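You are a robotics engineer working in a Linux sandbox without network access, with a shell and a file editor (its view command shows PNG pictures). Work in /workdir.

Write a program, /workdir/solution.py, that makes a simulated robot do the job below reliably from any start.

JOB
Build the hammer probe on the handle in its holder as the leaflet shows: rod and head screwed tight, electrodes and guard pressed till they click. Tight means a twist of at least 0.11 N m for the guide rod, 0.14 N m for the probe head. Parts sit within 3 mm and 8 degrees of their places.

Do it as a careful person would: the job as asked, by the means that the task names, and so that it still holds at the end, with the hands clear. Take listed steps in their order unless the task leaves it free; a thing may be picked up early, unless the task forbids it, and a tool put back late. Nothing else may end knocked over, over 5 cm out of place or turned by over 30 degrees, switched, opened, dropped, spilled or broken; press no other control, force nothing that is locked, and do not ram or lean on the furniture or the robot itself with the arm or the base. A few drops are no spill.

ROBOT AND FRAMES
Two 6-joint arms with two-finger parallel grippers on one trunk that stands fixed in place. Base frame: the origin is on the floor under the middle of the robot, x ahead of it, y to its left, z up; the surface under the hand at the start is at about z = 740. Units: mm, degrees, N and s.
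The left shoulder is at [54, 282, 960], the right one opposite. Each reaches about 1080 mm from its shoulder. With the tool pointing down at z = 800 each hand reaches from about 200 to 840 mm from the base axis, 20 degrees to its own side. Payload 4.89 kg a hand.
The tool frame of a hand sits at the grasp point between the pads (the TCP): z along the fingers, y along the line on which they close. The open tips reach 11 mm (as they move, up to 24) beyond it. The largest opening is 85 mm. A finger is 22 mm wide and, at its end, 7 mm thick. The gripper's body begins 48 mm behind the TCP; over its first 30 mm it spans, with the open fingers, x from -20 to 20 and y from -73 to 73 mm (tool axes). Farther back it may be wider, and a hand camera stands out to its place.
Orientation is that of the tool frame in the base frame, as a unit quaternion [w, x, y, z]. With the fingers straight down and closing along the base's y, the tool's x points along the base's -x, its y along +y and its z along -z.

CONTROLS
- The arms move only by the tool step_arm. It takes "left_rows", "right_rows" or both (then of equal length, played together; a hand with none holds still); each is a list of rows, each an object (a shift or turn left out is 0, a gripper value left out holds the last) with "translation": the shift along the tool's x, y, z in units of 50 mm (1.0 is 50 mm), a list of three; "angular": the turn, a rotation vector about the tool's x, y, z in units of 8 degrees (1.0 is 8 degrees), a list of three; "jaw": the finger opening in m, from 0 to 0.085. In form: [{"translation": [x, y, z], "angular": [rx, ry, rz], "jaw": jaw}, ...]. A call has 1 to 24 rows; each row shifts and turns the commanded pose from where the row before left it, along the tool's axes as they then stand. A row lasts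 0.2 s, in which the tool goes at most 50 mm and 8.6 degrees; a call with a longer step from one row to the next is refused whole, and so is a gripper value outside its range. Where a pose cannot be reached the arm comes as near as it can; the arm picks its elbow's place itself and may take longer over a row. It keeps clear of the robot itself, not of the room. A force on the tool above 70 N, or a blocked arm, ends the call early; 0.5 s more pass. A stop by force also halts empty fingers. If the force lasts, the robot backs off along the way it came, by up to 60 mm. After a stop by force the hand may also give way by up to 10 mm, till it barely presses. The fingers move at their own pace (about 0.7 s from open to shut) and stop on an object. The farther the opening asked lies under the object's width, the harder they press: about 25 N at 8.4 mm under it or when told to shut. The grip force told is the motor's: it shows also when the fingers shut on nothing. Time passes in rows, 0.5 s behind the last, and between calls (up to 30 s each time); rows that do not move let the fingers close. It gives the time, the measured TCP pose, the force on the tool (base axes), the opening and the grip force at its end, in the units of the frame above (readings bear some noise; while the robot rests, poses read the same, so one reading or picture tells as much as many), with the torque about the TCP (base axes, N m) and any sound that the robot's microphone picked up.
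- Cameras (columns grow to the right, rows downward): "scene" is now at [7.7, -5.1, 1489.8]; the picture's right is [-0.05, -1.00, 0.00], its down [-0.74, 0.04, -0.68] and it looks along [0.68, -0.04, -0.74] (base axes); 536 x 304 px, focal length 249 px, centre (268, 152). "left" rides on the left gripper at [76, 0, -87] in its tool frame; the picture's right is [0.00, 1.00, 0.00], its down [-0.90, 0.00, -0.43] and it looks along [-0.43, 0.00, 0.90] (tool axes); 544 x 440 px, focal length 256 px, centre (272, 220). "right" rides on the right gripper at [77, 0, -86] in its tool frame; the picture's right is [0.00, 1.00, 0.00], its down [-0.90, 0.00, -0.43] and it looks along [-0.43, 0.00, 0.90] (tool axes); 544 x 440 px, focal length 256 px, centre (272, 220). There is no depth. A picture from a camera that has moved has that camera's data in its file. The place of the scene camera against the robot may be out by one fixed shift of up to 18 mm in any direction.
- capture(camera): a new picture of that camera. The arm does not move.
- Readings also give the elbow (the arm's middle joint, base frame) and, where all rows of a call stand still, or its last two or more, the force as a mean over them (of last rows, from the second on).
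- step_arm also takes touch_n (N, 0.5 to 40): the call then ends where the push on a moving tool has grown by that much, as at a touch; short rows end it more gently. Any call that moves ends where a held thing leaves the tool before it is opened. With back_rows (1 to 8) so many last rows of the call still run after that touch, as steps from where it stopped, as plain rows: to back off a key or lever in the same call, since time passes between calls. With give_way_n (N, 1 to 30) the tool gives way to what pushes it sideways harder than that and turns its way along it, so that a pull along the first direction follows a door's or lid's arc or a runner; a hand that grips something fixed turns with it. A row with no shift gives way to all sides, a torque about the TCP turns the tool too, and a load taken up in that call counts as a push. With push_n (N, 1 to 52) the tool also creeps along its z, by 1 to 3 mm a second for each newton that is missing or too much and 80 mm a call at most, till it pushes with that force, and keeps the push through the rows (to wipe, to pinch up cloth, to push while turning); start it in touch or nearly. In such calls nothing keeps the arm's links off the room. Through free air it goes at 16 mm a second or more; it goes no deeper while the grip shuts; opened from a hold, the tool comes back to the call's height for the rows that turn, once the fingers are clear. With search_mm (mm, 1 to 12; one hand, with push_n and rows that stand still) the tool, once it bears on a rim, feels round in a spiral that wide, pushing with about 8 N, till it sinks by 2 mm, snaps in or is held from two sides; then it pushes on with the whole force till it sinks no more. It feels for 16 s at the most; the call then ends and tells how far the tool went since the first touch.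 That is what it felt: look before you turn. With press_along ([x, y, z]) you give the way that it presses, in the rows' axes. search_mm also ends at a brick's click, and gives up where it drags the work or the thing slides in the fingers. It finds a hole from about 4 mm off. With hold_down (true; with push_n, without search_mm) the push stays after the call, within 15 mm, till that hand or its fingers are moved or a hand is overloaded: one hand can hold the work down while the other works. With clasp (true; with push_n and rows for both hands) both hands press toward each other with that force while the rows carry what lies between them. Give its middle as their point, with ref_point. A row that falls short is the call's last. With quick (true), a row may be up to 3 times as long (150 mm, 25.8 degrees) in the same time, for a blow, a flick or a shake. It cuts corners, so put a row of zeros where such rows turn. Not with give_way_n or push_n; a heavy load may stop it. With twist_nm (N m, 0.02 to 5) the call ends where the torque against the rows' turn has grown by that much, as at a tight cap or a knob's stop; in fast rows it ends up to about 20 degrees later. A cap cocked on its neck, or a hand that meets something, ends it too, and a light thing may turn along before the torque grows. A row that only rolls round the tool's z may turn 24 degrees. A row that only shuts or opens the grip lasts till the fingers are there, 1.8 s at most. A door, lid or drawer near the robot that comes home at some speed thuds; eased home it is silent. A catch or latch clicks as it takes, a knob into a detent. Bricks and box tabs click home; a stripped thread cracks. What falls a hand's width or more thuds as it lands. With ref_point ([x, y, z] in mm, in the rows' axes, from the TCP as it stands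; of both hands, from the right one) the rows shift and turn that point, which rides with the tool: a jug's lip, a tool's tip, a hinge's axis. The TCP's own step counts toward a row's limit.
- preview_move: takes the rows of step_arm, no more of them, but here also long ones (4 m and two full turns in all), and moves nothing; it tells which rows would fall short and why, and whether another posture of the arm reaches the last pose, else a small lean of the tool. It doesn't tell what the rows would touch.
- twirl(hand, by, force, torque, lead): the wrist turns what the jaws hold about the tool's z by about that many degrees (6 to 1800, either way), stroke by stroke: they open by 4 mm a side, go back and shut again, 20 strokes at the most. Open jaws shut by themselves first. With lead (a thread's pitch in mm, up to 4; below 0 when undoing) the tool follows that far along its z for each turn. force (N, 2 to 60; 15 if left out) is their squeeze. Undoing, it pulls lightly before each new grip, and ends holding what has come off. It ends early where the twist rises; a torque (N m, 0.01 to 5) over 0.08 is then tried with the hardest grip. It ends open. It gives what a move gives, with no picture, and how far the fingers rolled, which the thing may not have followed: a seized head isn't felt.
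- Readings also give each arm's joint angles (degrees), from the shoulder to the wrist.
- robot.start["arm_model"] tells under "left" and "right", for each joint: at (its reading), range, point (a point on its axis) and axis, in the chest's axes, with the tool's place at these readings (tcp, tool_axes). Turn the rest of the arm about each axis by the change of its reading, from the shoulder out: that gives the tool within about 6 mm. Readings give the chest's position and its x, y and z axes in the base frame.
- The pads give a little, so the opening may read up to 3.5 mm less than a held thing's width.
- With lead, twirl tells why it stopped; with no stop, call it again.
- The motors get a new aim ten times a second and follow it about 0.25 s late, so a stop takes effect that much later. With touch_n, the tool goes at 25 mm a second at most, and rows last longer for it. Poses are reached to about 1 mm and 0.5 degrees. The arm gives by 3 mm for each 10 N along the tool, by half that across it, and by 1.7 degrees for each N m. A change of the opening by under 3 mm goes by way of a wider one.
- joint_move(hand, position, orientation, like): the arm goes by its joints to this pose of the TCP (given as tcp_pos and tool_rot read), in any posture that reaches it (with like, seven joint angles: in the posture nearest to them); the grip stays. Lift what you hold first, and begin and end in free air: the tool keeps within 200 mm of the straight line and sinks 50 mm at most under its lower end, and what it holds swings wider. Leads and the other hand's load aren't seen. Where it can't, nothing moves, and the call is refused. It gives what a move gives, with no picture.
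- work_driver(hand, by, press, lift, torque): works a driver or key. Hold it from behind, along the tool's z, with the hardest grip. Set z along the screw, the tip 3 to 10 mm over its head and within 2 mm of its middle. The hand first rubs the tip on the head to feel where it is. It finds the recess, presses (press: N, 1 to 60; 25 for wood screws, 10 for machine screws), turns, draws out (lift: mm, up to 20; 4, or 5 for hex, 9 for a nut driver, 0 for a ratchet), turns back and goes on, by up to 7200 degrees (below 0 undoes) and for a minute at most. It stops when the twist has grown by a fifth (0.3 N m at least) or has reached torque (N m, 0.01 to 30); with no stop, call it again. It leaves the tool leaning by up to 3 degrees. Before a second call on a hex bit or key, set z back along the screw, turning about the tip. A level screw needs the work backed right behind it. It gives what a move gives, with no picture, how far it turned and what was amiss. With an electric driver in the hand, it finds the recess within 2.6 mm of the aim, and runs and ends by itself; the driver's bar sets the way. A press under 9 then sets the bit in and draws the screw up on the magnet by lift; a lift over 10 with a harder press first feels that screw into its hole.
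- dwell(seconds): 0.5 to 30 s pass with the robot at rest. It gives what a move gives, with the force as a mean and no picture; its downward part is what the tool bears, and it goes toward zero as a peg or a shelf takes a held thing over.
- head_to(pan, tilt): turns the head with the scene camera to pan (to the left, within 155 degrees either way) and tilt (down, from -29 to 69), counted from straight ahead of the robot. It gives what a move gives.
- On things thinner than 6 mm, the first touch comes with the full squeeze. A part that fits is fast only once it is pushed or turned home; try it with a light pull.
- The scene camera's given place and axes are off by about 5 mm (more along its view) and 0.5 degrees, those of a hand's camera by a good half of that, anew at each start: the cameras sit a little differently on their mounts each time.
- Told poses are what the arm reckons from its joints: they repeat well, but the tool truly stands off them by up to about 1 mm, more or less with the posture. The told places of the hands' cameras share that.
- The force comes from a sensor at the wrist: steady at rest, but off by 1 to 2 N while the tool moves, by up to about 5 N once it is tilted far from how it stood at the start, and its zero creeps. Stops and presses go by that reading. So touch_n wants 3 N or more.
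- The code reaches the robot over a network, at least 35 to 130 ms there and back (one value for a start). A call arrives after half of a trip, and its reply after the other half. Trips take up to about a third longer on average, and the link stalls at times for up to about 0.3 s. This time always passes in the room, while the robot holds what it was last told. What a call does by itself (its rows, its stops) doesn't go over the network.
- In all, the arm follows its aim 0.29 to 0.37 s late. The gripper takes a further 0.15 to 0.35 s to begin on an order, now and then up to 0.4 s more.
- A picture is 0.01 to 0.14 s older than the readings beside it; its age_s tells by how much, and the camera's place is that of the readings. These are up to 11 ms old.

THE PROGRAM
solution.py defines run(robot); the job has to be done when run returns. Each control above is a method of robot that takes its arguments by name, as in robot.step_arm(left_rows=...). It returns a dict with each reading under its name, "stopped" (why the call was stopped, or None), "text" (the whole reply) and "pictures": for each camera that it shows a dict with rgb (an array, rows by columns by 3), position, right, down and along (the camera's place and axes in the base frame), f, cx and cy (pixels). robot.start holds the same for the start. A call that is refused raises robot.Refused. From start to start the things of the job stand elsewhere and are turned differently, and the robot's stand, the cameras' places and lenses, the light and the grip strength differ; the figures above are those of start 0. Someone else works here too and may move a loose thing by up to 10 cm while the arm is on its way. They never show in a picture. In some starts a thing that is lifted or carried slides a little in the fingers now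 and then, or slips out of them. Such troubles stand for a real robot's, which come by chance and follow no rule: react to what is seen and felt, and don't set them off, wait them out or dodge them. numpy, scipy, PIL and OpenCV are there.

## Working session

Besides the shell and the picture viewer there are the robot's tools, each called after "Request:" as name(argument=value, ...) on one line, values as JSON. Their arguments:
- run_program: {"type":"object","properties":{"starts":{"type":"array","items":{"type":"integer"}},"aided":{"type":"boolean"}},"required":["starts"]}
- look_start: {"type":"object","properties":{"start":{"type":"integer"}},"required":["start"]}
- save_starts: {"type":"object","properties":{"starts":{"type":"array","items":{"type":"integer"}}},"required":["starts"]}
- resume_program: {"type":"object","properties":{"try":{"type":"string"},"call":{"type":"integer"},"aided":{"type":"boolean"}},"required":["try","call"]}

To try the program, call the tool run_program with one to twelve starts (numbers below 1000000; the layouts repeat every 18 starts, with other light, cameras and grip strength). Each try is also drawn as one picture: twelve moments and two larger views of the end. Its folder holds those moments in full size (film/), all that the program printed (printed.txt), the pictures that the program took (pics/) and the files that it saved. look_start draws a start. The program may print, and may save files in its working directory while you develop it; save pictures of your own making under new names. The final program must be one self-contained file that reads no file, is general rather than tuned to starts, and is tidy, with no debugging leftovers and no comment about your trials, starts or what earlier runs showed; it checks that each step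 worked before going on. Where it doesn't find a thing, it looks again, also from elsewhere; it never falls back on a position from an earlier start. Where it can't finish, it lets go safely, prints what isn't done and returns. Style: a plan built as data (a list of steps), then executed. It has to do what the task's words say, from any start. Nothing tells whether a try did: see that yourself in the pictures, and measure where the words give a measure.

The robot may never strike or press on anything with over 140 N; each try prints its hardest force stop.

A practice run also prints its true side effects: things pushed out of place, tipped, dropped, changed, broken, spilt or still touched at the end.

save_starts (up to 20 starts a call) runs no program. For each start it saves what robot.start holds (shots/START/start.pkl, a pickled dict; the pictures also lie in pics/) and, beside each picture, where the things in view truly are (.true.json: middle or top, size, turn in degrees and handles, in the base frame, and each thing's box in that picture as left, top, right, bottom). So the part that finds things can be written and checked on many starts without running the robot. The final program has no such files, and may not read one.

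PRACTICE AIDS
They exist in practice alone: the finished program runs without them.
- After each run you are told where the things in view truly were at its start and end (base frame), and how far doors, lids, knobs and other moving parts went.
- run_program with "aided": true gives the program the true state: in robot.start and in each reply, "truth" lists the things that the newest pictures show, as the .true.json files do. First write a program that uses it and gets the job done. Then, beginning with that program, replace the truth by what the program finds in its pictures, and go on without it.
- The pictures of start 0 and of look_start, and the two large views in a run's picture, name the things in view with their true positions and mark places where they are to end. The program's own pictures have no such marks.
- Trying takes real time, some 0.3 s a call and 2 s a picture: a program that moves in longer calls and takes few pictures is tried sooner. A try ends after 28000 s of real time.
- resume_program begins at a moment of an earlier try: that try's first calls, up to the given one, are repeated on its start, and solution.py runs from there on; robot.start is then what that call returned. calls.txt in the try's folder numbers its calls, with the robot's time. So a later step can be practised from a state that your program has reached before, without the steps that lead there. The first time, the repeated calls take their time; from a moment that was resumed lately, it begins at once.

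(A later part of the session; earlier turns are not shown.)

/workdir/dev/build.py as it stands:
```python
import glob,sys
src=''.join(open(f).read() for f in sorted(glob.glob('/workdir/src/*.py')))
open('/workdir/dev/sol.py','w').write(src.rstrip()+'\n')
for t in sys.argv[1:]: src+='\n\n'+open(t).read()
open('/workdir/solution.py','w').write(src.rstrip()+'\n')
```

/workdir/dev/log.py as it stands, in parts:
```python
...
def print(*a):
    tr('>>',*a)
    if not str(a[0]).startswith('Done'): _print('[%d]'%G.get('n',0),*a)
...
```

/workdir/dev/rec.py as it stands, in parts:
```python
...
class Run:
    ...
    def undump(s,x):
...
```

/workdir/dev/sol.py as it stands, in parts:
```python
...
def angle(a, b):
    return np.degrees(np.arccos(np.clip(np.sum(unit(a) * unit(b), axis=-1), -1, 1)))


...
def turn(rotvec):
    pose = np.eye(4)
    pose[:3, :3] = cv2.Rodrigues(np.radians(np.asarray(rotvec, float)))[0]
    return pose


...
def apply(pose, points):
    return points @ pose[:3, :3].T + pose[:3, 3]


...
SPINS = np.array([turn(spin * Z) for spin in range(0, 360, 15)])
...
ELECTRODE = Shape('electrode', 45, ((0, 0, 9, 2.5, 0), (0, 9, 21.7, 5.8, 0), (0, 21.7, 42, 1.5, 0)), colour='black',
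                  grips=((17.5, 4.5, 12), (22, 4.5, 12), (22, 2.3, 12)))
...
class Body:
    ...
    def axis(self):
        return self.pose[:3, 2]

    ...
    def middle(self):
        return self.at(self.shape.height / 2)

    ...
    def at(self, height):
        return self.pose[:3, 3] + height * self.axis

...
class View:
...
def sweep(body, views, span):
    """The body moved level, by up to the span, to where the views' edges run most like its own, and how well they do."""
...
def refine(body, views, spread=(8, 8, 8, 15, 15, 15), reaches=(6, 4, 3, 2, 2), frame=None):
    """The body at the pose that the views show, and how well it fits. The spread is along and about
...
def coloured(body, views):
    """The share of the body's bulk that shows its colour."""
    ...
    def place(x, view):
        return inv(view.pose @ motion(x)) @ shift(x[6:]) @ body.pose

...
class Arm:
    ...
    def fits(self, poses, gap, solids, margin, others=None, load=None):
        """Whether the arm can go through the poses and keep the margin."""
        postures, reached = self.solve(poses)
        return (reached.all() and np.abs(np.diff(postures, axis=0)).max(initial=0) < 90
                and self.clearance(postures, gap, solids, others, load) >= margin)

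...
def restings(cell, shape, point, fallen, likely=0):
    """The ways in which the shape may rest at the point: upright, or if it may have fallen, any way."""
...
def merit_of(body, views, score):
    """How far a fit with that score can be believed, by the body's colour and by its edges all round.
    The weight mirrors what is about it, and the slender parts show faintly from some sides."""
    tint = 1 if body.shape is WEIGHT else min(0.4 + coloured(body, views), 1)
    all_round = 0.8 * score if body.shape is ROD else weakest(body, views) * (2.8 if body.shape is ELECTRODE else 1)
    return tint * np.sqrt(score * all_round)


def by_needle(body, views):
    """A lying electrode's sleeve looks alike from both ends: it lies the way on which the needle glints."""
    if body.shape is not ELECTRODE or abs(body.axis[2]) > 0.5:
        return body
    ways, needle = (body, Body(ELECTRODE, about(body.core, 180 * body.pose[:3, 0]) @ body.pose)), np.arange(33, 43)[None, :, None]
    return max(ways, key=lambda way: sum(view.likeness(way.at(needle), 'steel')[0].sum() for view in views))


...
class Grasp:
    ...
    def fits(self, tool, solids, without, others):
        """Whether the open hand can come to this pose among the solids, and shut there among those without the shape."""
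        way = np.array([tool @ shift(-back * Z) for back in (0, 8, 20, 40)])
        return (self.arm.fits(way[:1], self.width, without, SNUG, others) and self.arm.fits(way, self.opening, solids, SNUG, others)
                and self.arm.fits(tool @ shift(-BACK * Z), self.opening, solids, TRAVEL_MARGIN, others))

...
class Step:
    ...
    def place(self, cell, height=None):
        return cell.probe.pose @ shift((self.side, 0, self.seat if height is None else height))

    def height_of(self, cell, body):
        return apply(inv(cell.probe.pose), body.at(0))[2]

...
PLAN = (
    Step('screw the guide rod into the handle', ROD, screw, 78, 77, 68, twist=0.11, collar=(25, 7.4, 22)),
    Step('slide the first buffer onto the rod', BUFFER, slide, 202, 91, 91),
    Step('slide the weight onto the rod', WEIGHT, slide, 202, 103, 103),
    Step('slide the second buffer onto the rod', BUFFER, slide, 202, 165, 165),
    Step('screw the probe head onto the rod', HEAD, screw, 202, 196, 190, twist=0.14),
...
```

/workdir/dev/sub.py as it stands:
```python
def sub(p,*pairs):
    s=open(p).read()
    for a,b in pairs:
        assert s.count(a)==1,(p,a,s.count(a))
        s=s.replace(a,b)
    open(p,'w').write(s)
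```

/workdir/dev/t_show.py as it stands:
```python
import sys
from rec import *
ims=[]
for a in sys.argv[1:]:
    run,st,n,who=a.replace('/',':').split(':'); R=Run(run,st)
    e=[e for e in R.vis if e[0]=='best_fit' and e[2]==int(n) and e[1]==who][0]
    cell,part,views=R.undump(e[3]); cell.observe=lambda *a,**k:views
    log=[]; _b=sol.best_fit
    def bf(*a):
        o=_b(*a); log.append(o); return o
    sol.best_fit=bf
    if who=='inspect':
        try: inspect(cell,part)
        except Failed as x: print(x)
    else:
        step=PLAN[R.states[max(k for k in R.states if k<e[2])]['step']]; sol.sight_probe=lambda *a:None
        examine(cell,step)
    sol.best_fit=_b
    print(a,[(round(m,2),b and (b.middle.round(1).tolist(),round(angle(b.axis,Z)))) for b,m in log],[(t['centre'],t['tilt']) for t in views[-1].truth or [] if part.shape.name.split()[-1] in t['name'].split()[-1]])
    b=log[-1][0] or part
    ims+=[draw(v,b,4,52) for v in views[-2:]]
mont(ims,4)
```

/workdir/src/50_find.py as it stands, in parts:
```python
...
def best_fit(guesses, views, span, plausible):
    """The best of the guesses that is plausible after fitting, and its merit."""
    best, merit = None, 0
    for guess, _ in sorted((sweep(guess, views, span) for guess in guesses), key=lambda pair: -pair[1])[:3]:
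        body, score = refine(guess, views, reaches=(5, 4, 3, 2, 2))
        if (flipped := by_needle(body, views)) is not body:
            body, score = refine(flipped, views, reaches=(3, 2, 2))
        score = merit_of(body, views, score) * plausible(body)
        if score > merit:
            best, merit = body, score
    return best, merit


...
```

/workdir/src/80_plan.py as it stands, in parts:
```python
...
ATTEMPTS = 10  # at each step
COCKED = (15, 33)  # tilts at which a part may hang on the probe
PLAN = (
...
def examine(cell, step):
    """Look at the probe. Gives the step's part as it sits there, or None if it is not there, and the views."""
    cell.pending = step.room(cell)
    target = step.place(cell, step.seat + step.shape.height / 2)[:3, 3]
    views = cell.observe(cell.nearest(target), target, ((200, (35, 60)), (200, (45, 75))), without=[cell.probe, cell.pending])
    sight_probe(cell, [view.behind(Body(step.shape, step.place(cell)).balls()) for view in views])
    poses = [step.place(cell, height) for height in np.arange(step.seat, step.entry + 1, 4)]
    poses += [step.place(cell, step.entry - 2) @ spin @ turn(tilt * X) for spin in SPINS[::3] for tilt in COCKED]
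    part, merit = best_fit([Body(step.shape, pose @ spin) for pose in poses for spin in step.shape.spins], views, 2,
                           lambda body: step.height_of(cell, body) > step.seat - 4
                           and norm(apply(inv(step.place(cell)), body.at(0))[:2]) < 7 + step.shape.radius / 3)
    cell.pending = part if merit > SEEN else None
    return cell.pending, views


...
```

View /tmp/m.png

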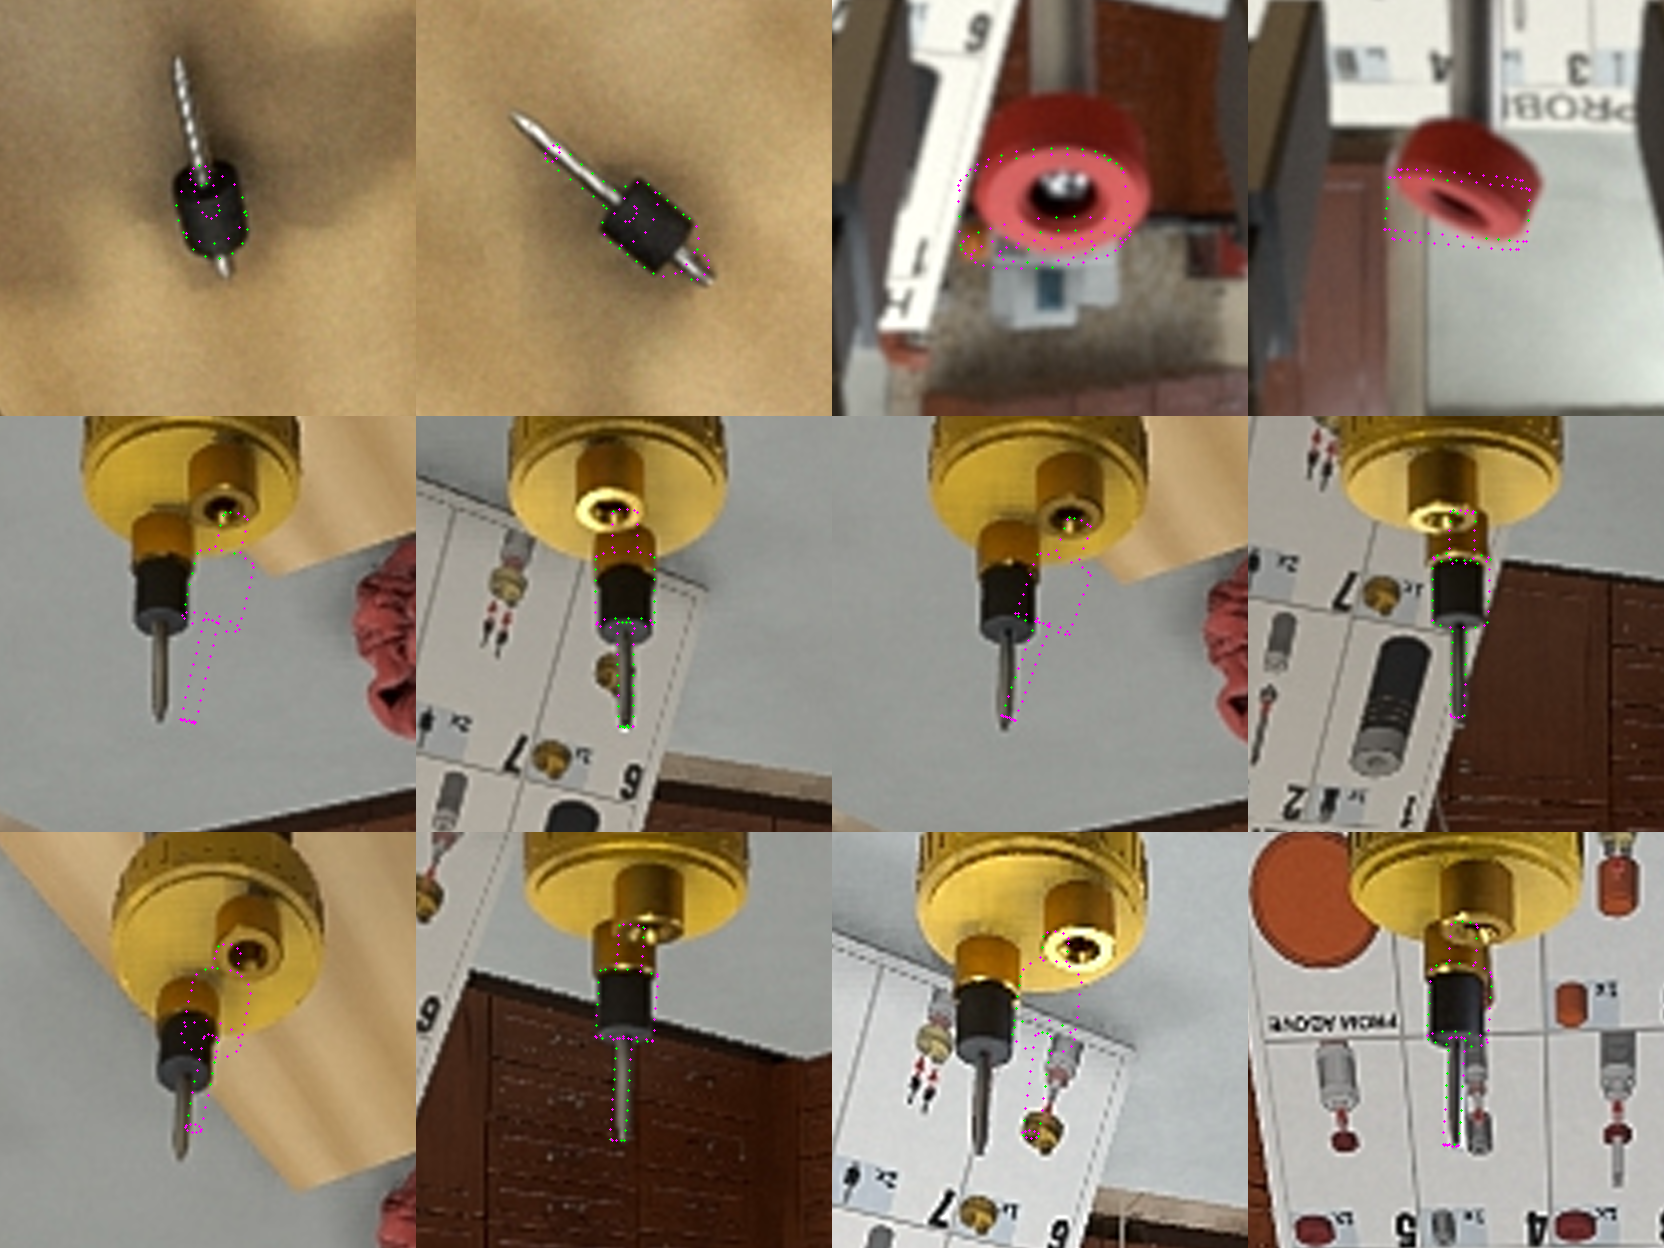

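```bash
cd /workdir && cat > /tmp/r.py <<'E'
from rec import *
R=Run('027','72'); e=[e for e in R.vis if e[0]=='best_fit' and e[2]==488][0]
cell,part,views=R.undump(e[3]); heading=np.degrees(np.arctan2(part.axis[1],part.axis[0]))
print(part.middle,heading,angle(part.axis,Z))
gs=[part,*restings(cell,ELECTRODE,part.core,True,heading)]
sw=[sweep(g,views,8) for g in gs]
for k in np.argsort([-s for _,s in sw])[:12]:
    b,s=refine(sw[k][0],views,reaches=(5,4,3,2,2)); f=by_needle(b,views)
    if f is not b: b,s=refine(f,views,reaches=(3,2,2))
    print(k,round(sw[k][1],3),round(angle(gs[k].axis,Z)),round(np.degrees(np.arctan2(gs[k].axis[1],gs[k].axis[0]))),'->',b.middle.round(1),round(angle(b.axis,Z)),round(s,2),round(merit_of(b,views,s),2),round(b.lowest,1))
E
dev/py /tmp/r.py
```

```text
[584.81491025  29.74290204 763.1810091 ] 89.98928541940333 55.16581541205012
9 0.369 90 90 -> [584.8  36.3 754.7] 91 0.36 0.25 748.9
18 0.211 90 -90 -> [584.8  36.3 754.6] 91 0.36 0.25 748.8
0 0.205 55 90 -> [585.5  35.7 762.8] 53 0.29 0.26 747.4
3 0.114 30 90 -> [586.4  34.2 771.6] 29 0.19 0.18 750.7
17 0.113 90 -110 -> [585.2  29.  756.6] 93 0.1 0.09 750.9
10 0.111 90 110 -> [583.1  22.  756.6] 90 0.09 0.05 750.7
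8 0.104 180 0 -> [589.1  31.6 770.2] 177 0.09 0.09 750.6
1 0.101 0 0 -> [585.9  30.  771.3] 3 0.16 0.14 748.7
5 0.099 30 -90 -> [586.7  25.3 770.8] 33 0.1 0.1 750.6
26 0.098 90 70 -> [584.9  36.4 754.6] 91 0.35 0.25 748.9
22 0.097 90 -10 -> [576.3  27.  750.2] 83 0.26 0.14 742.9
12 0.088 90 150 -> [588.2  20.6 754.9] 85 0.07 0.04 747.9
```

```bash
cd /workdir && cat dev/t_refind.py && cat > /tmp/e.py <<'E'
from sub import sub
sub('/workdir/src/50_find.py',('''    best, merit = None, 0
    for guess, _ in sorted(''','''    fits = [(0, None, 0)]
    for guess, likeness in sorted('''),
('''        score = merit_of(body, views, score) * plausible(body)
        if score > merit:
            best, merit = body, score
    return best, merit
''','''        merit = merit_of(body, views, score) * plausible(body)
        fits.append((merit * (0.5 + likeness), body, merit))
    return max(fits, key=lambda each: each[0])[1:]
'''))
sub('/workdir/src/80_plan.py',('''    poses += [step.place(cell, step.entry - 2) @ spin @ turn(tilt * X) for spin in SPINS[::3] for tilt in COCKED]
    part, merit = best_fit([Body(step.shape, pose @ spin) for pose in poses for spin in step.shape.spins], views, 2,
                           lambda body: step.height_of(cell, body) > step.seat - 4
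                           and norm(apply(inv(step.place(cell)), body.at(0))[:2]) < 7 + step.shape.radius / 3)
''','''    poses += [step.place(cell, step.entry - depth) @ spin @ turn(tilt * X) for spin in SPINS[::3] for tilt, depth in COCKED]

    def plausible(body):
        foot = apply(inv(step.place(cell)), body.at(0))
        shown = step.shape.colour == 'steel' or min(coloured(body, [view]) for view in views) > 0.25
        return shown and foot[2] > -4 and norm(foot[:2]) < 7 + step.shape.radius / 3

    part, merit = best_fit([Body(step.shape, pose @ spin) for pose in poses for spin in step.shape.spins], views, 2, plausible)
'''),('''COCKED = (15, 33)  # tilts at which a part may hang on the probe''','''COCKED = ((15, 3), (35, 3), (35, 8))  # tilts at which a part may hang on the probe, and how deep'''))
E
dev/py /tmp/e.py && python dev/build.py && time dev/py dev/t_re.py inspect 024 026 027; time dev/py dev/t_re.py examine 026 027
```

```text
from rec import *
import sys,time
from t_feat import NAMES
bf=sol.best_fit; LOG=[]
def logged(*a):
    b,m=bf(*a)
    if b: LOG.append((b,m))
    return b,m
sol.best_fit=logged
for a in sys.argv[2:]:
    R=Run(sys.argv[1],int(a))
    for e in [e for e in R.vis if e[0]=='find_parts'][1:]:
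        cell,views,shapes=R.undump(e[3]); LOG.clear(); t0=time.time(); miss=find_parts(cell,views,shapes); M={id(b):m for b,m in LOG}
        T=[t for v in views for t in v.truth]
        def err(b): return min([norm(b.middle-t['centre']) for t in T if t['name']==NAMES[b.shape.name]],default=999)
        print(a,e[2],'%.0fs'%(time.time()-t0),[m.name for m in miss],' '.join('%s %.1f/%.2f'%(b.shape.name.split()[-1][:3],err(b),M[id(b)]) for b in cell.loose),'| rods',' '.join('%.0f/%.2f/%d'%(err(b),m,np.degrees(np.arctan2(b.axis[1],b.axis[0]))) for b,m in LOG if b.shape is ROD))
024/55:39 guide rod old 3.1(0.28) new 0.9
024/59:40 guide rod old 16.4(0.25) new 0.7
026/62:332 buffer old 9.7(0.14) new 0.8
026/62:351 buffer old 10.9(0.20) new 1.2
026/62:373 buffer old 9.5(0.22) new 1.0
026/62:392 buffer old 8.2(0.20) new 1.1
026/67:107 guide rod old 251.4(0.02) new -1.0
026/67:147 guide rod old 4.8(0.25) new 4.7
026/67:472 probe head old -1.0(0.00) new -1.0
026/69:528 electrode old 17.4(0.06) new -1.0
027/72:488 electrode old 13.9(0.37) new 0.8
027/72:515 electrode old 13.7(0.38) new 1.1
027/72:856 electrode old 13.2(0.34) new 1.5
337
026/67:763 electrode there 0 old 22.1(0.17) new 7.9 tilt 31
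026/67:842 electrode there 0 old 29.0(0.23) new -1.0 tilt -1
026/68:260 buffer there 1 old 1.4(0.32) new 3.4 tilt 4
027/77:777 electrode there 0 old 28.1(0.23) new -1.0 tilt -1
027/81:200 buffer there 1 old 4.5(0.09) new 0.7 tilt 39
238
real	1m6.047s
user	2m3.722s
sys	0m1.990s

real	0m45.430s
user	1m24.950s
sys	0m1.676s
```

```bash
cd /workdir && dev/py dev/t_show.py 026/68:260:examine 026/67:763:examine && cat > /tmp/r.py <<'E'
from rec import *
R=Run('026','68'); e=[e for e in R.vis if e[0]=='best_fit' and e[2]==260][0]
cell,part,views=R.undump(e[3]); step=PLAN[R.states[max(k for k in R.states if k<e[2])]['step']]
gs=[Body(step.shape,step.place(cell,h)) for h in np.arange(step.seat, step.entry + 1, 4)]
sw=[sweep(g,views,2) for g in gs]
for k in np.argsort([-s for _,s in sw])[:5]:
    b,s=refine(sw[k][0],views,reaches=(5,4,3,2,2))
    print(k,round(sw[k][1],3),'->',b.middle.round(1),round(angle(b.axis,Z)),round(s,2),round(merit_of(b,views,s),2),round(sweep(b,views,0)[1],3))
E
dev/py /tmp/r.py
```

```text
026/68:260:examine [(np.float64(0.28), ([712.3, 30.8, 918.3], 5))] [([710.0, 29.0, 920.0], 0), ([709.0, 30.0, 846.0], 0)]
026/67:763:examine [(np.float64(0.26), ([714.1, -17.5, 983.8], 32))] [([721.0, -14.0, 982.0], 0), ([584.0, -159.0, 755.0], 90)]
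0 0.495 -> [712.3  30.8 918.3] 5 0.36 0.28 0.503
1 0.232 -> [710.7  30.2 919.7] 0 0.38 0.32 0.487
2 0.058 -> [710.3  29.6 929.4] 2 0.16 0.08 0.086
4 0.012 -> [712.6  29.7 934.2] 11 0.15 0.04 0.065
7 0.003 -> [713.2  34.5 946.4] 9 0.09 0.02 0.004
```

View /tmp/m.png

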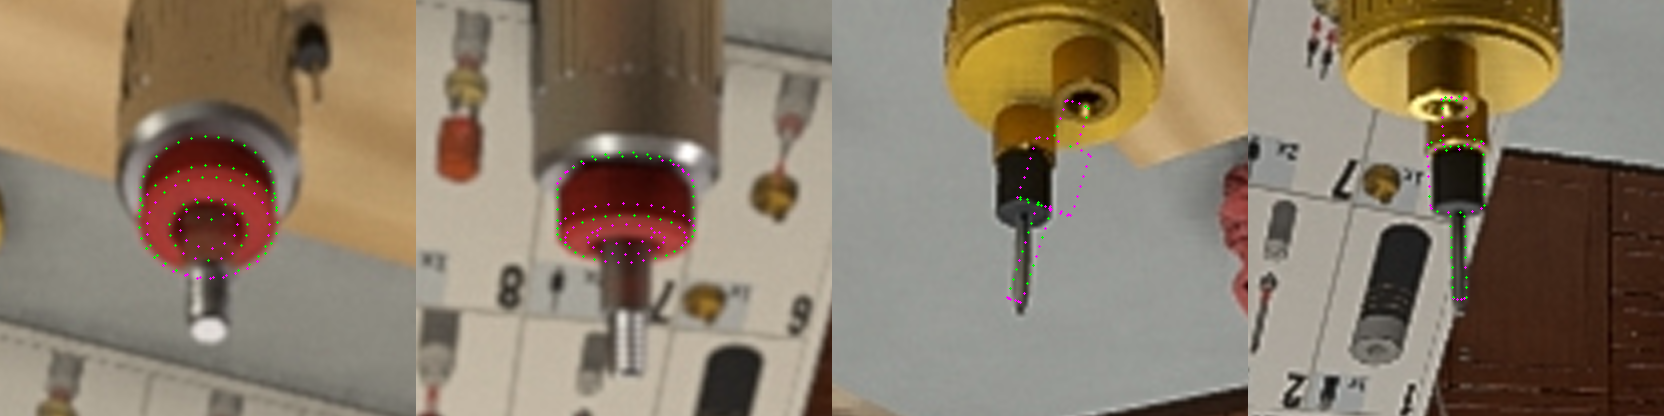

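```bash
cd /workdir && cat > /tmp/e.py <<'E'
from sub import sub
sub('/workdir/src/50_find.py',('''    for guess, likeness in sorted(''','''    for guess, _ in sorted('''),
('''merit * (0.5 + likeness), body''','''merit * (0.5 + sweep(body, views, 0)[1]), body'''))
sub('/workdir/src/80_plan.py',('''    poses += [step.place(cell, step.entry - depth) @ spin @ turn(tilt * X) for spin in SPINS[::3] for tilt, depth in COCKED]
''','''    if not step.side:
        poses += [step.place(cell, step.entry - depth) @ spin @ turn(tilt * X) for spin in SPINS[::3] for tilt, depth in COCKED]
'''))
E
dev/py /tmp/e.py && python dev/build.py && time dev/py dev/t_re.py inspect 024 026 027; time dev/py dev/t_re.py examine 024 026 027;  dev/py dev/t_refind.py 027 70 72 75 77 81
```

```text
024/55:39 guide rod old 3.1(0.28) new 0.9
024/59:40 guide rod old 16.4(0.25) new 0.7
024/59:567 electrode old 3.0(0.54) new 3.3
026/62:332 buffer old 9.7(0.14) new 0.8
026/62:351 buffer old 10.9(0.20) new 1.2
026/62:373 buffer old 9.5(0.22) new 1.0
026/62:392 buffer old 8.2(0.20) new 1.1
026/67:107 guide rod old 251.4(0.02) new -1.0
026/67:147 guide rod old 4.8(0.25) new 4.7
026/67:472 probe head old -1.0(0.00) new -1.0
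026/69:528 electrode old 17.4(0.06) new -1.0
027/72:488 electrode old 13.9(0.37) new 0.7
027/72:515 electrode old 13.7(0.38) new 1.1
027/72:856 electrode old 13.2(0.34) new 1.5
337
026/67:842 electrode there 0 old 29.0(0.23) new -1.0 tilt -1
027/77:777 electrode there 0 old 28.1(0.23) new -1.0 tilt -1
027/81:200 buffer there 1 old 4.5(0.09) new 0.7 tilt 39
353
70 44 4s [] gua 1.4/0.45 hea 1.8/0.37 buf 1.1/0.42 buf 1.7/0.41 wei 1.5/0.47 rod 0.6/0.33 ele 1.9/0.51 ele 1.2/0.38 | rods 1/0.33/-90
70 77 4s [] gua 1.1/0.38 hea 1.5/0.41 buf 1.2/0.42 buf 1.7/0.41 wei 1.1/0.52 rod 2.1/0.28 ele 2.0/0.46 ele 1.2/0.43 | rods 2/0.28/-88
70 269 4s [] gua 1.2/0.36 hea 1.9/0.38 buf 1.7/0.40 wei 1.2/0.46 ele 1.5/0.43 ele 2.0/0.42 | rods 
70 302 4s [] gua 0.9/0.39 hea 1.3/0.42 buf 1.5/0.41 wei 0.7/0.45 ele 2.0/0.45 ele 1.7/0.43 | rods 
70 522 6s [] gua 1.1/0.35 ele 1.7/0.41 | rods 
72 384 1s [] gua 3.0/0.39 ele 2.2/0.40 ele 2.8/0.37 | rods 
72 452 6s [] gua 3.1/0.44 ele 2.7/0.35 | rods 
75 309 2s [] gua 0.5/0.35 hea 0.9/0.48 ele 1.5/0.58 ele 0.8/0.55 | rods 
75 463 7s [] gua 1.5/0.39 ele 2.4/0.52 | rods 
77 285 3s [] gua 1.7/0.39 hea 1.8/0.34 buf 1.2/0.39 buf 1.6/0.37 wei 1.5/0.39 ele 2.1/0.75 ele 4.3/0.40 | rods 
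77 477 3s [] gua 1.2/0.41 hea 2.7/0.37 buf 2.3/0.42 buf 1.0/0.36 wei 2.2/0.39 ele 4.8/0.50 ele 2.7/0.41 | rods 
77 701 6s [] gua 1.2/0.36 ele 6.5/0.53 ele 3.2/0.47 | rods 
77 720 6s [] gua 1.5/0.51 ele 2.7/0.69 ele 3.7/0.40 | rods 
77 768 6s [] gua 1.3/0.38 ele 1.2/0.41 | rods 
77 787 0s [] gua 1.2/0.36 | rods 
77 808 4s [] gua 1.1/0.40 ele 2.1/0.42 | rods 
77 827 6s [] gua 1.7/0.40 ele 3.2/0.30 | rods 
77 846 5s [] gua 1.5/0.36 ele 3.0/0.41 | rods 
77 865 5s [] gua 1.3/0.40 ele 3.3/0.40 | rods 
77 884 6s [] gua 1.2/0.41 ele 2.1/0.50 | rods 
77 903 1s [] gua 2.0/0.50 ele 20.0/0.22 | rods 
77 923 6s [] gua 2.0/0.55 ele 3.0/0.47 | rods 
81 210 6s ['buffer'] gua 1.0/0.37 hea 0.8/0.34 buf 0.8/0.42 wei 0.7/0.39 ele 1.2/0.42 ele 1.8/0.31 | rods 
81 220 6s ['buffer'] gua 1.4/0.40 hea 0.5/0.33 buf 0.7/0.42 wei 0.7/0.37 ele 1.0/0.44 ele 0.9/0.21 | rods 
81 230 5s ['buffer'] gua 0.9/0.37 hea 0.5/0.35 buf 0.7/0.40 wei 0.9/0.47 ele 1.5/0.37 ele 2.0/0.32 | rods 
81 278 6s ['buffer'] gua 1.1/0.35 hea 0.8/0.34 wei 1.2/0.43 ele 2.0/0.39 ele 1.6/0.35 | rods 
81 288 6s ['buffer'] gua 0.9/0.38 hea 0.8/0.33 wei 0.9/0.42 ele 1.3/0.37 ele 2.4/0.34 | rods 
81 298 6s ['buffer'] gua 1.5/0.45 hea 1.5/0.36 wei 1.0/0.45 ele 1.4/0.41 ele 1.3/0.31 | rods 
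81 313 5s ['buffer'] gua 1.2/0.34 hea 0.8/0.34 wei 1.0/0.42 ele 2.9/0.47 ele 1.3/0.32 | rods 
81 323 4s ['buffer'] gua 1.2/0.41 hea 0.9/0.36 wei 0.9/0.50 ele 1.9/0.37 ele 1.9/0.37 | rods 
81 333 4s ['buffer'] gua 2.5/0.28 hea 1.0/0.31 wei 0.6/0.35 ele 2.1/0.32 ele 1.8/0.30 | rods 
81 348 6s ['buffer'] gua 1.3/0.39 hea 0.9/0.36 wei 1.2/0.40 ele 1.6/0.43 ele 1.5/0.29 | rods 
81 358 7s ['guard', 'buffer'] hea 0.9/0.35 wei 0.6/0.40 ele 2.1/0.48 ele 2.5/0.46 | rods 
81 368 6s ['buffer'] gua 0.8/0.36 hea 0.5/0.36 wei 0.8/0.47 ele 1.6/0.39 ele 1.6/0.29 | rods 
81 384 6s ['buffer'] gua 1.8/0.34 hea 1.3/0.37 wei 0.9/0.38 ele 2.6/0.46 ele 2.3/0.39 | rods 
81 394 6s ['buffer'] gua 1.6/0.38 hea 1.0/0.36 wei 1.0/0.43 ele 1.4/0.32 ele 1.0/0.20 | rods 
81 404 5s ['buffer'] gua 0.9/0.39 hea 0.4/0.35 wei 0.8/0.46 ele 1.3/0.39 ele 1.7/0.27 | rods 
81 419 6s ['buffer'] gua 0.9/0.40 hea 0.6/0.36 wei 0.6/0.44 ele 0.6/0.43 ele 0.9/0.33 | rods 
81 429 6s ['buffer'] gua 0.7/0.38 hea 1.1/0.33 wei 0.8/0.43 ele 0.3/0.51 ele 2.6/0.29 | rods 
81 439 6s ['buffer'] gua 1.6/0.37 hea 0.5/0.34 wei 1.1/0.38 ele 2.2/0.47 ele 1.7/0.36 | rods 
81 454 6s ['buffer'] gua 0.6/0.40 hea 0.9/0.36 wei 0.9/0.33 ele 0.6/0.55 ele 1.2/0.30 | rods 
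81 464 6s ['buffer'] gua 1.1/0.34 hea 0.4/0.36 wei 0.5/0.48 ele 1.3/0.39 ele 1.3/0.26 | rods 
81 474 6s ['buffer'] gua 1.6/0.38 hea 0.7/0.35 wei 0.7/0.50 ele 1.6/0.47 ele 1.8/0.36 | rods 
81 489 5s ['buffer'] gua 1.4/0.35 hea 0.8/0.36 wei 0.8/0.49 ele 1.4/0.42 ele 2.0/0.27 | rods 
81 499 5s ['buffer'] gua 0.9/0.42 hea 0.5/0.36 wei 0.7/0.42 ele 1.4/0.46 ele 1.9/0.36 | rods 
81 509 5s ['buffer'] gua 3.2/0.36 hea 1.1/0.37 wei 0.9/0.44 ele 1.0/0.53 ele 1.9/0.27 | rods 
81 524 5s ['buffer'] gua 0.5/0.40 hea 0.9/0.36 wei 0.8/0.47 ele 1.6/0.42 ele 2.1/0.32 | rods 
81 534 5s ['buffer'] gua 1.6/0.42 hea 0.7/0.34 wei 0.6/0.49 ele 1.2/0.37 ele 1.0/0.31 | rods 
81 544 4s ['buffer'] gua 0.7/0.38 hea 0.7/0.29 wei 0.3/0.38 ele 1.6/0.41 ele 1.8/0.34 | rods 
real	1m11.847s
user	2m12.296s
sys	0m1.913s

real	1m9.285s
user	2m9.756s
sys	0m1.931s
```

```bash
cd /workdir && cat dev/t_plan.py dev/t_find.py dev/summ.py; ls runs | tail -40
```

```text
import sys,time,json,traceback,numpy as np
import sol
from sol import *
from fake import Fake
from multiprocessing import Pool
SH={'buffer':BUFFER,'weight':WEIGHT,'head':HEAD,'electrode':ELECTRODE,'guard':GUARD,'rod':ROD}
LOG=[]
def world(cell,T,mod=None):
    H=[t for t in T if t['name']=='probe handle'][0]['centre']; cell.settle(shift((H[0],H[1],749))); L=[]
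    for t in T:
        s=SH.get(t['name'].split()[-1])
        if s is None: continue
        R=turn(90*X) if s is ROD else turn(Y*t['tilt']*np.sign(t['centre'][0]-H[0]))@turn(Z*t['yaw'])
        b=Body(s,shift(t['centre'])@R@shift(-Z*s.height/2))
        b.pose=shift(Z*max(0,cell.floor(b.middle)-b.lowest-1.5))@b.pose
        if all(norm(b.middle-o.middle)>8 for o in L): L.append(b)
    for s,n in((ELECTRODE,2),(BUFFER,2)):
        while sum(b.shape is s for b in L)<n: L.append(Body(s,cell.board@shift((-60,-120-40*len(L)%70,0))))
    if not any(b.shape is ROD for b in L): L.append(Body(ROD,cell.board@IN_CRADLES))
    return L
def patch(mod=None):
    def survey(cell,shapes):
        if cell.probe is None:
            cell.all=world(cell,cell.robot.start['truth'])
            if mod: mod(cell)
            cell.loose=list(cell.all); cell.calibrated=True
        else: raise SystemExit
        for a in cell.arms: a.park()
    sol.survey=survey
    sol.Cell.look=lambda c,a:type('V',(),dict(eye=apply(a.pose,CAMERA),behind=lambda s,b:s))()
    def inspect(cell,part):
        v=cell.observe(cell.nearest(part.middle),part.middle,CLOSE_SHOTS,without=[part])
        if len(v)<2: LOG.append('FEWVIEWS')
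        return v
    sol.inspect=inspect; sol.confirm=lambda *a:None; sol.sight_probe=lambda *a:None; sol.Arm.sight_load=lambda *a:None
    def shut(g,squeeze=None):
        g.arm.set_gap(g.width); 
        tag='%s:%s%s%s%s'%(g.shape.name.split()[-1][:3],g.arm.name[0],int(g.lean) or '','o'*bool(g.offset),'n'*(g.play<6))+('@%d'%g.height if g.height!=g.shape.grips[0][0] else '')
        if not LOG or LOG[-1]!=tag: LOG.append(tag)
    sol.Grasp.shut=shut
    def examine(cell,step):
        if cell.setbacks and cell.loose is None: raise SystemExit
        cell.fast=True
        cell.pending = step.room(cell)
        target = step.place(cell, step.seat + step.shape.height / 2)[:3, 3]
        if len(cell.observe(cell.nearest(target), target, ((200, (35, 60)), (200, (45, 75))), without=[cell.probe,cell.pending]))<2: LOG.append('FEWEXAM')
        return Body(step.shape,step.place(cell)@turn(Z*cell.random.uniform(0,360))),[]
    sol.examine=examine
    tw=iter(np.arange(10000)*0.05); sol.twist=lambda c,a,s:next(tw)
    class Snd(list):
        done=False
    ci=sol.Cell.__init__
    def init(c,r): ci(c,r); c.sounds=Snd()
    sol.Cell.__init__=init
    sol.Cell.latched=lambda c:True
    rd=sol.Arm.reading
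    sol.holds=lambda *a:True
    for n in('set_down','hand_over'):
        def w(*a,f=getattr(sol,n),n=n): LOG.append(n.upper()); return f(*a)
        setattr(sol,n,w)
    ct=sol.choose_tightening
    def ctw(*a): r=ct(*a); LOG.append('span%d'%r[2]); return r
    sol.choose_tightening=ctw
    wt=sol.watch
    def ww(c,a,*t):
        p=c.other(a).pose; wt(c,a,*t)
        if (p==c.other(a).pose).all(): LOG.append('NOWATCH')
    sol.watch=ww
    sol.print=lambda *a: a[0].startswith('Done') or LOG.append('\n  !! '+' '.join(a))
def one(s):
    LOG.clear(); r=Fake(s); t=time.process_time()
    try: run(r)
    except SystemExit: pass
    except Exception: LOG.append(traceback.format_exc())
    return '%d sim %d calls %d cpu %d '%(s,r.r['t'],r.calls,time.process_time()-t)+' '.join(LOG)
if __name__=='__main__':
    patch()
    with Pool(2) as p:
        for o in p.imap(one,[int(a) for a in sys.argv[1:]] or range(18)): print(o,flush=True)
from data import *
import sol,time
from t_dims import cal,SH
ALL=[ROD,BUFFER,BUFFER,WEIGHT,HEAD,ELECTRODE,ELECTRODE,GUARD]
bf=sol.best_fit; LOG=[]
def logged(*a):
    b,m=bf(*a)
    if b: LOG.append((b,m))
    return b,m
sol.best_fit=logged
for s in STARTS:
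    d=load(s); c=cell_of(s); LOG.clear()
    H=np.array([t for t in d['truth'] if t['name']=='probe handle'][0]['centre'])
    V=[view_of(c,x) for x in d['shots'] if x['tag']=='survey']
    t0=time.time()
    st=joined((HOLDER,0,0),(HANDLE,0,0))
    G=[Body(st,shift((x,y,749))) for x,y,_ in seeds(c,V,HOLDER,15)[:5]]
    print(s,end=' ')
    for own in(V[:2],V[2:]): print([(int(norm(b.at(0)[:2]-H[:2])),round(float(sc),2)) for b,sc in sorted([sweep(g,own,22) for g in G],key=lambda p:-p[1])[:2]],end=' ')
    for a in c.arms: a.mount=cal[s,a.name][0]
    c.board=board_under(np.array([*H[:2],749]),V); c.holder=Body(HOLDER,c.board); c.probe=Body(HANDLE,c.board)
    print('yaw %.2f'%rotvec_of(c.board)[2],'%.1fs'%(time.time()-t0),end=' '); t0=time.time()
    miss=find_parts(c,V,ALL); print('%.1fs'%(time.time()-t0),'MISSING' if miss else '',[m.name for m in miss])
    def err(b): return min(norm(b.middle-t['centre']) for t in d['truth'] if t['name'].split()[-1]==b.shape.name.split()[-1])
    M={id(b):m for b,m in LOG}
    print('    ',' '.join('%s %.1f/%.2f'%(b.shape.name.split()[-1][:3],err(b),M[id(b)]) for b in c.loose),'| false',' '.join('%s %.2f'%(n.split()[-1][:3],max([m for b,m in LOG if b.shape.name==n and err(b)>12],default=0)) for n in SH))
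import sys,re,glob,collections,numpy as np
S=collections.defaultdict(list)
for d in sorted(sum((glob.glob(f'/workdir/runs/{a}_start*') for a in sys.argv[1:]),[])):
    try: L=open(d+'/trace.txt').read().splitlines()
    except OSError: continue
    for l in L:
        m=re.match(r'(\d+) \d+ (refine (\S+)|best_fit) (.+?) \[([\d, ]+)\] (?:score|merit) ([\d.]+).*?(?:err\[(.*?)\] tilt (\d+)/(\d+)|$)',l)
        if m and m[3]!='<genexpr>':
            e=np.array(eval('['+m[7]+']')) if m[7] else np.zeros(3)
            S[(m[3] or 'best_fit')+('1' if m[3]=='confirm' and ',' not in m[5] else ''),m[4]].append((float(m[6]),np.hypot(*e[:2]),abs(e[2]),abs(int(m[8] or 0)-int(m[9] or 0)),d.split('/')[-1].replace('_start','/')+':'+m[1]))
for k,v in sorted(S.items()):
    a=np.array([x[:4] for x in v])
    print('%-12s %-12s n%3d score %.2f..%.2f (%s) xy %.1f max %.1f (%s) z max %.1f (%s) tilt %d'%(*k,len(v),a[:,0].min(),np.median(a[:,0]),v[a[:,0].argmin()][4],np.median(a[:,1]),a[:,1].max(),v[a[:,1].argmax()][4],a[:,2].max(),v[a[:,2].argmax()][4],a[:,3].max()))
022_start45
022_start46
022_start47
022_start48
022_start49
022_start50
022_start51
023_start40
023_start48
024_start52
024_start53
024_start54
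024_start55
024_start56
024_start57
024_start58
024_start59
024_start60
024_start61
025_start0
026_start62
026_start63
026_start64
026_start65
026_start66
026_start67
026_start68
026_start69
027_start70
027_start71
027_start72
027_start73
027_start74
027_start75
027_start76
027_start77
027_start78
027_start79
027_start80
027_start81
```

```bash
cd /workdir && time dev/py dev/t_plan.py 2>&1 | cut -c1-220 && python dev/build.py dev/log.py
```

```text
0 sim 651 calls 302 cpu 12 rod:l90@69 HAND_OVER rod:r han:l50 rod:r span24 rod:r50@25 buf:l wei:l buf:r hea:l han:r50 hea:l ele:l ele:r gua:l24
1 sim 656 calls 300 cpu 12 rod:l90@69 HAND_OVER rod:r han:l50 rod:r span24 rod:r50@25 buf:l wei:l buf:r hea:r han:l50 hea:r ele:l ele:r gua:r
2 sim 668 calls 305 cpu 12 rod:l-90@69 HAND_OVER rod:r han:l50 rod:r span24 rod:r50@25 buf:r wei:l buf:l hea:r han:l50 hea:r ele:r gua:r
3 sim 670 calls 305 cpu 14 rod:l90@69 HAND_OVER rod:r han:l50 rod:r span24 rod:r50@25 buf:r wei:l buf:l hea:r han:l50 hea:r ele:r gua:r
4 sim 639 calls 298 cpu 13 rod:l90@69 HAND_OVER rod:r han:l50 rod:r span24 rod:r50@25 buf:r wei:l buf:r hea:l han:r42 hea:l ele:r gua:r
5 sim 643 calls 294 cpu 13 rod:l90@69 HAND_OVER rod:r han:l50 rod:r span24 rod:r50@25 buf:l wei:l12 buf:r hea:r han:l50 hea:r ele:r gua:r
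6 sim 660 calls 305 cpu 13 rod:l-90@69 HAND_OVER rod:r han:l50 rod:r span24 rod:r50@25 buf:l wei:l buf:r hea:l han:r50 hea:l ele:l ele:r gua:l
7 sim 638 calls 291 cpu 12 rod:l90@69 HAND_OVER rod:r han:l50 rod:r span24 rod:r50@25 buf:r24@8 wei:l buf:r hea:r han:l50 hea:r ele:r gua:r
8 sim 650 calls 294 cpu 13 rod:l90@69 HAND_OVER rod:r han:l50 rod:r span24 rod:r50@25 buf:l wei:l12 buf:r hea:r han:l50 hea:r ele:r gua:r
9 sim 654 calls 303 cpu 13 rod:l90@69 HAND_OVER rod:r han:l50 rod:r span24 rod:r50@25 buf:l-36 wei:l buf:r hea:r han:l50 hea:r ele:r gua:r
10 sim 652 calls 304 cpu 14 rod:l90@69 HAND_OVER rod:r han:l50 rod:r span24 rod:r50@25 buf:r wei:l buf:r hea:r han:l50 hea:r ele:r gua:r
11 sim 682 calls 315 cpu 20 rod:l90@69 HAND_OVER rod:r han:l50 rod:r span24 rod:r50@25 buf:r wei:l buf:l hea:r12 SET_DOWN hea:r han:l50 hea:r ele:r ele:l gua:r
12 sim 688 calls 320 cpu 20 rod:l-90@69 HAND_OVER rod:r han:l50 rod:r span24 rod:r50@25 buf:l wei:l buf:l hea:r24@11 SET_DOWN hea:r han:l50 hea:r ele:l12 ele:l gua:r
13 sim 671 calls 306 cpu 14 rod:l90@69 HAND_OVER rod:r han:l50 rod:r span24 rod:r50@25 buf:r12 wei:l buf:l hea:l han:r50 hea:l ele:l24 ele:r gua:r
14 sim 690 calls 318 cpu 18 rod:l90@69 HAND_OVER rod:r han:l50 rod:r span24 rod:r50@25 buf:r wei:l buf:l hea:r12 SET_DOWN hea:r han:l50 hea:r ele:l12 ele:l gua:r
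15 sim 685 calls 317 cpu 17 rod:l90@69 HAND_OVER rod:r han:l50 rod:r span24 rod:r50@25 buf:r wei:l buf:l hea:l24@11 SET_DOWN hea:r han:l50 hea:r ele:r gua:r
16 sim 645 calls 293 cpu 13 rod:l90@69 HAND_OVER rod:r han:l50 rod:r span24 rod:r50@25 buf:r-12o wei:l buf:r hea:l han:r50 hea:l ele:r gua:r
17 sim 665 calls 301 cpu 13 rod:l-90@69 HAND_OVER rod:r han:l50 rod:r span24 rod:r50@25 buf:l wei:l buf:r hea:l han:r50 hea:l ele:r12 ele:l gua:l
real	2m18.153s
user	4m27.808s
sys	0m0.426s
```

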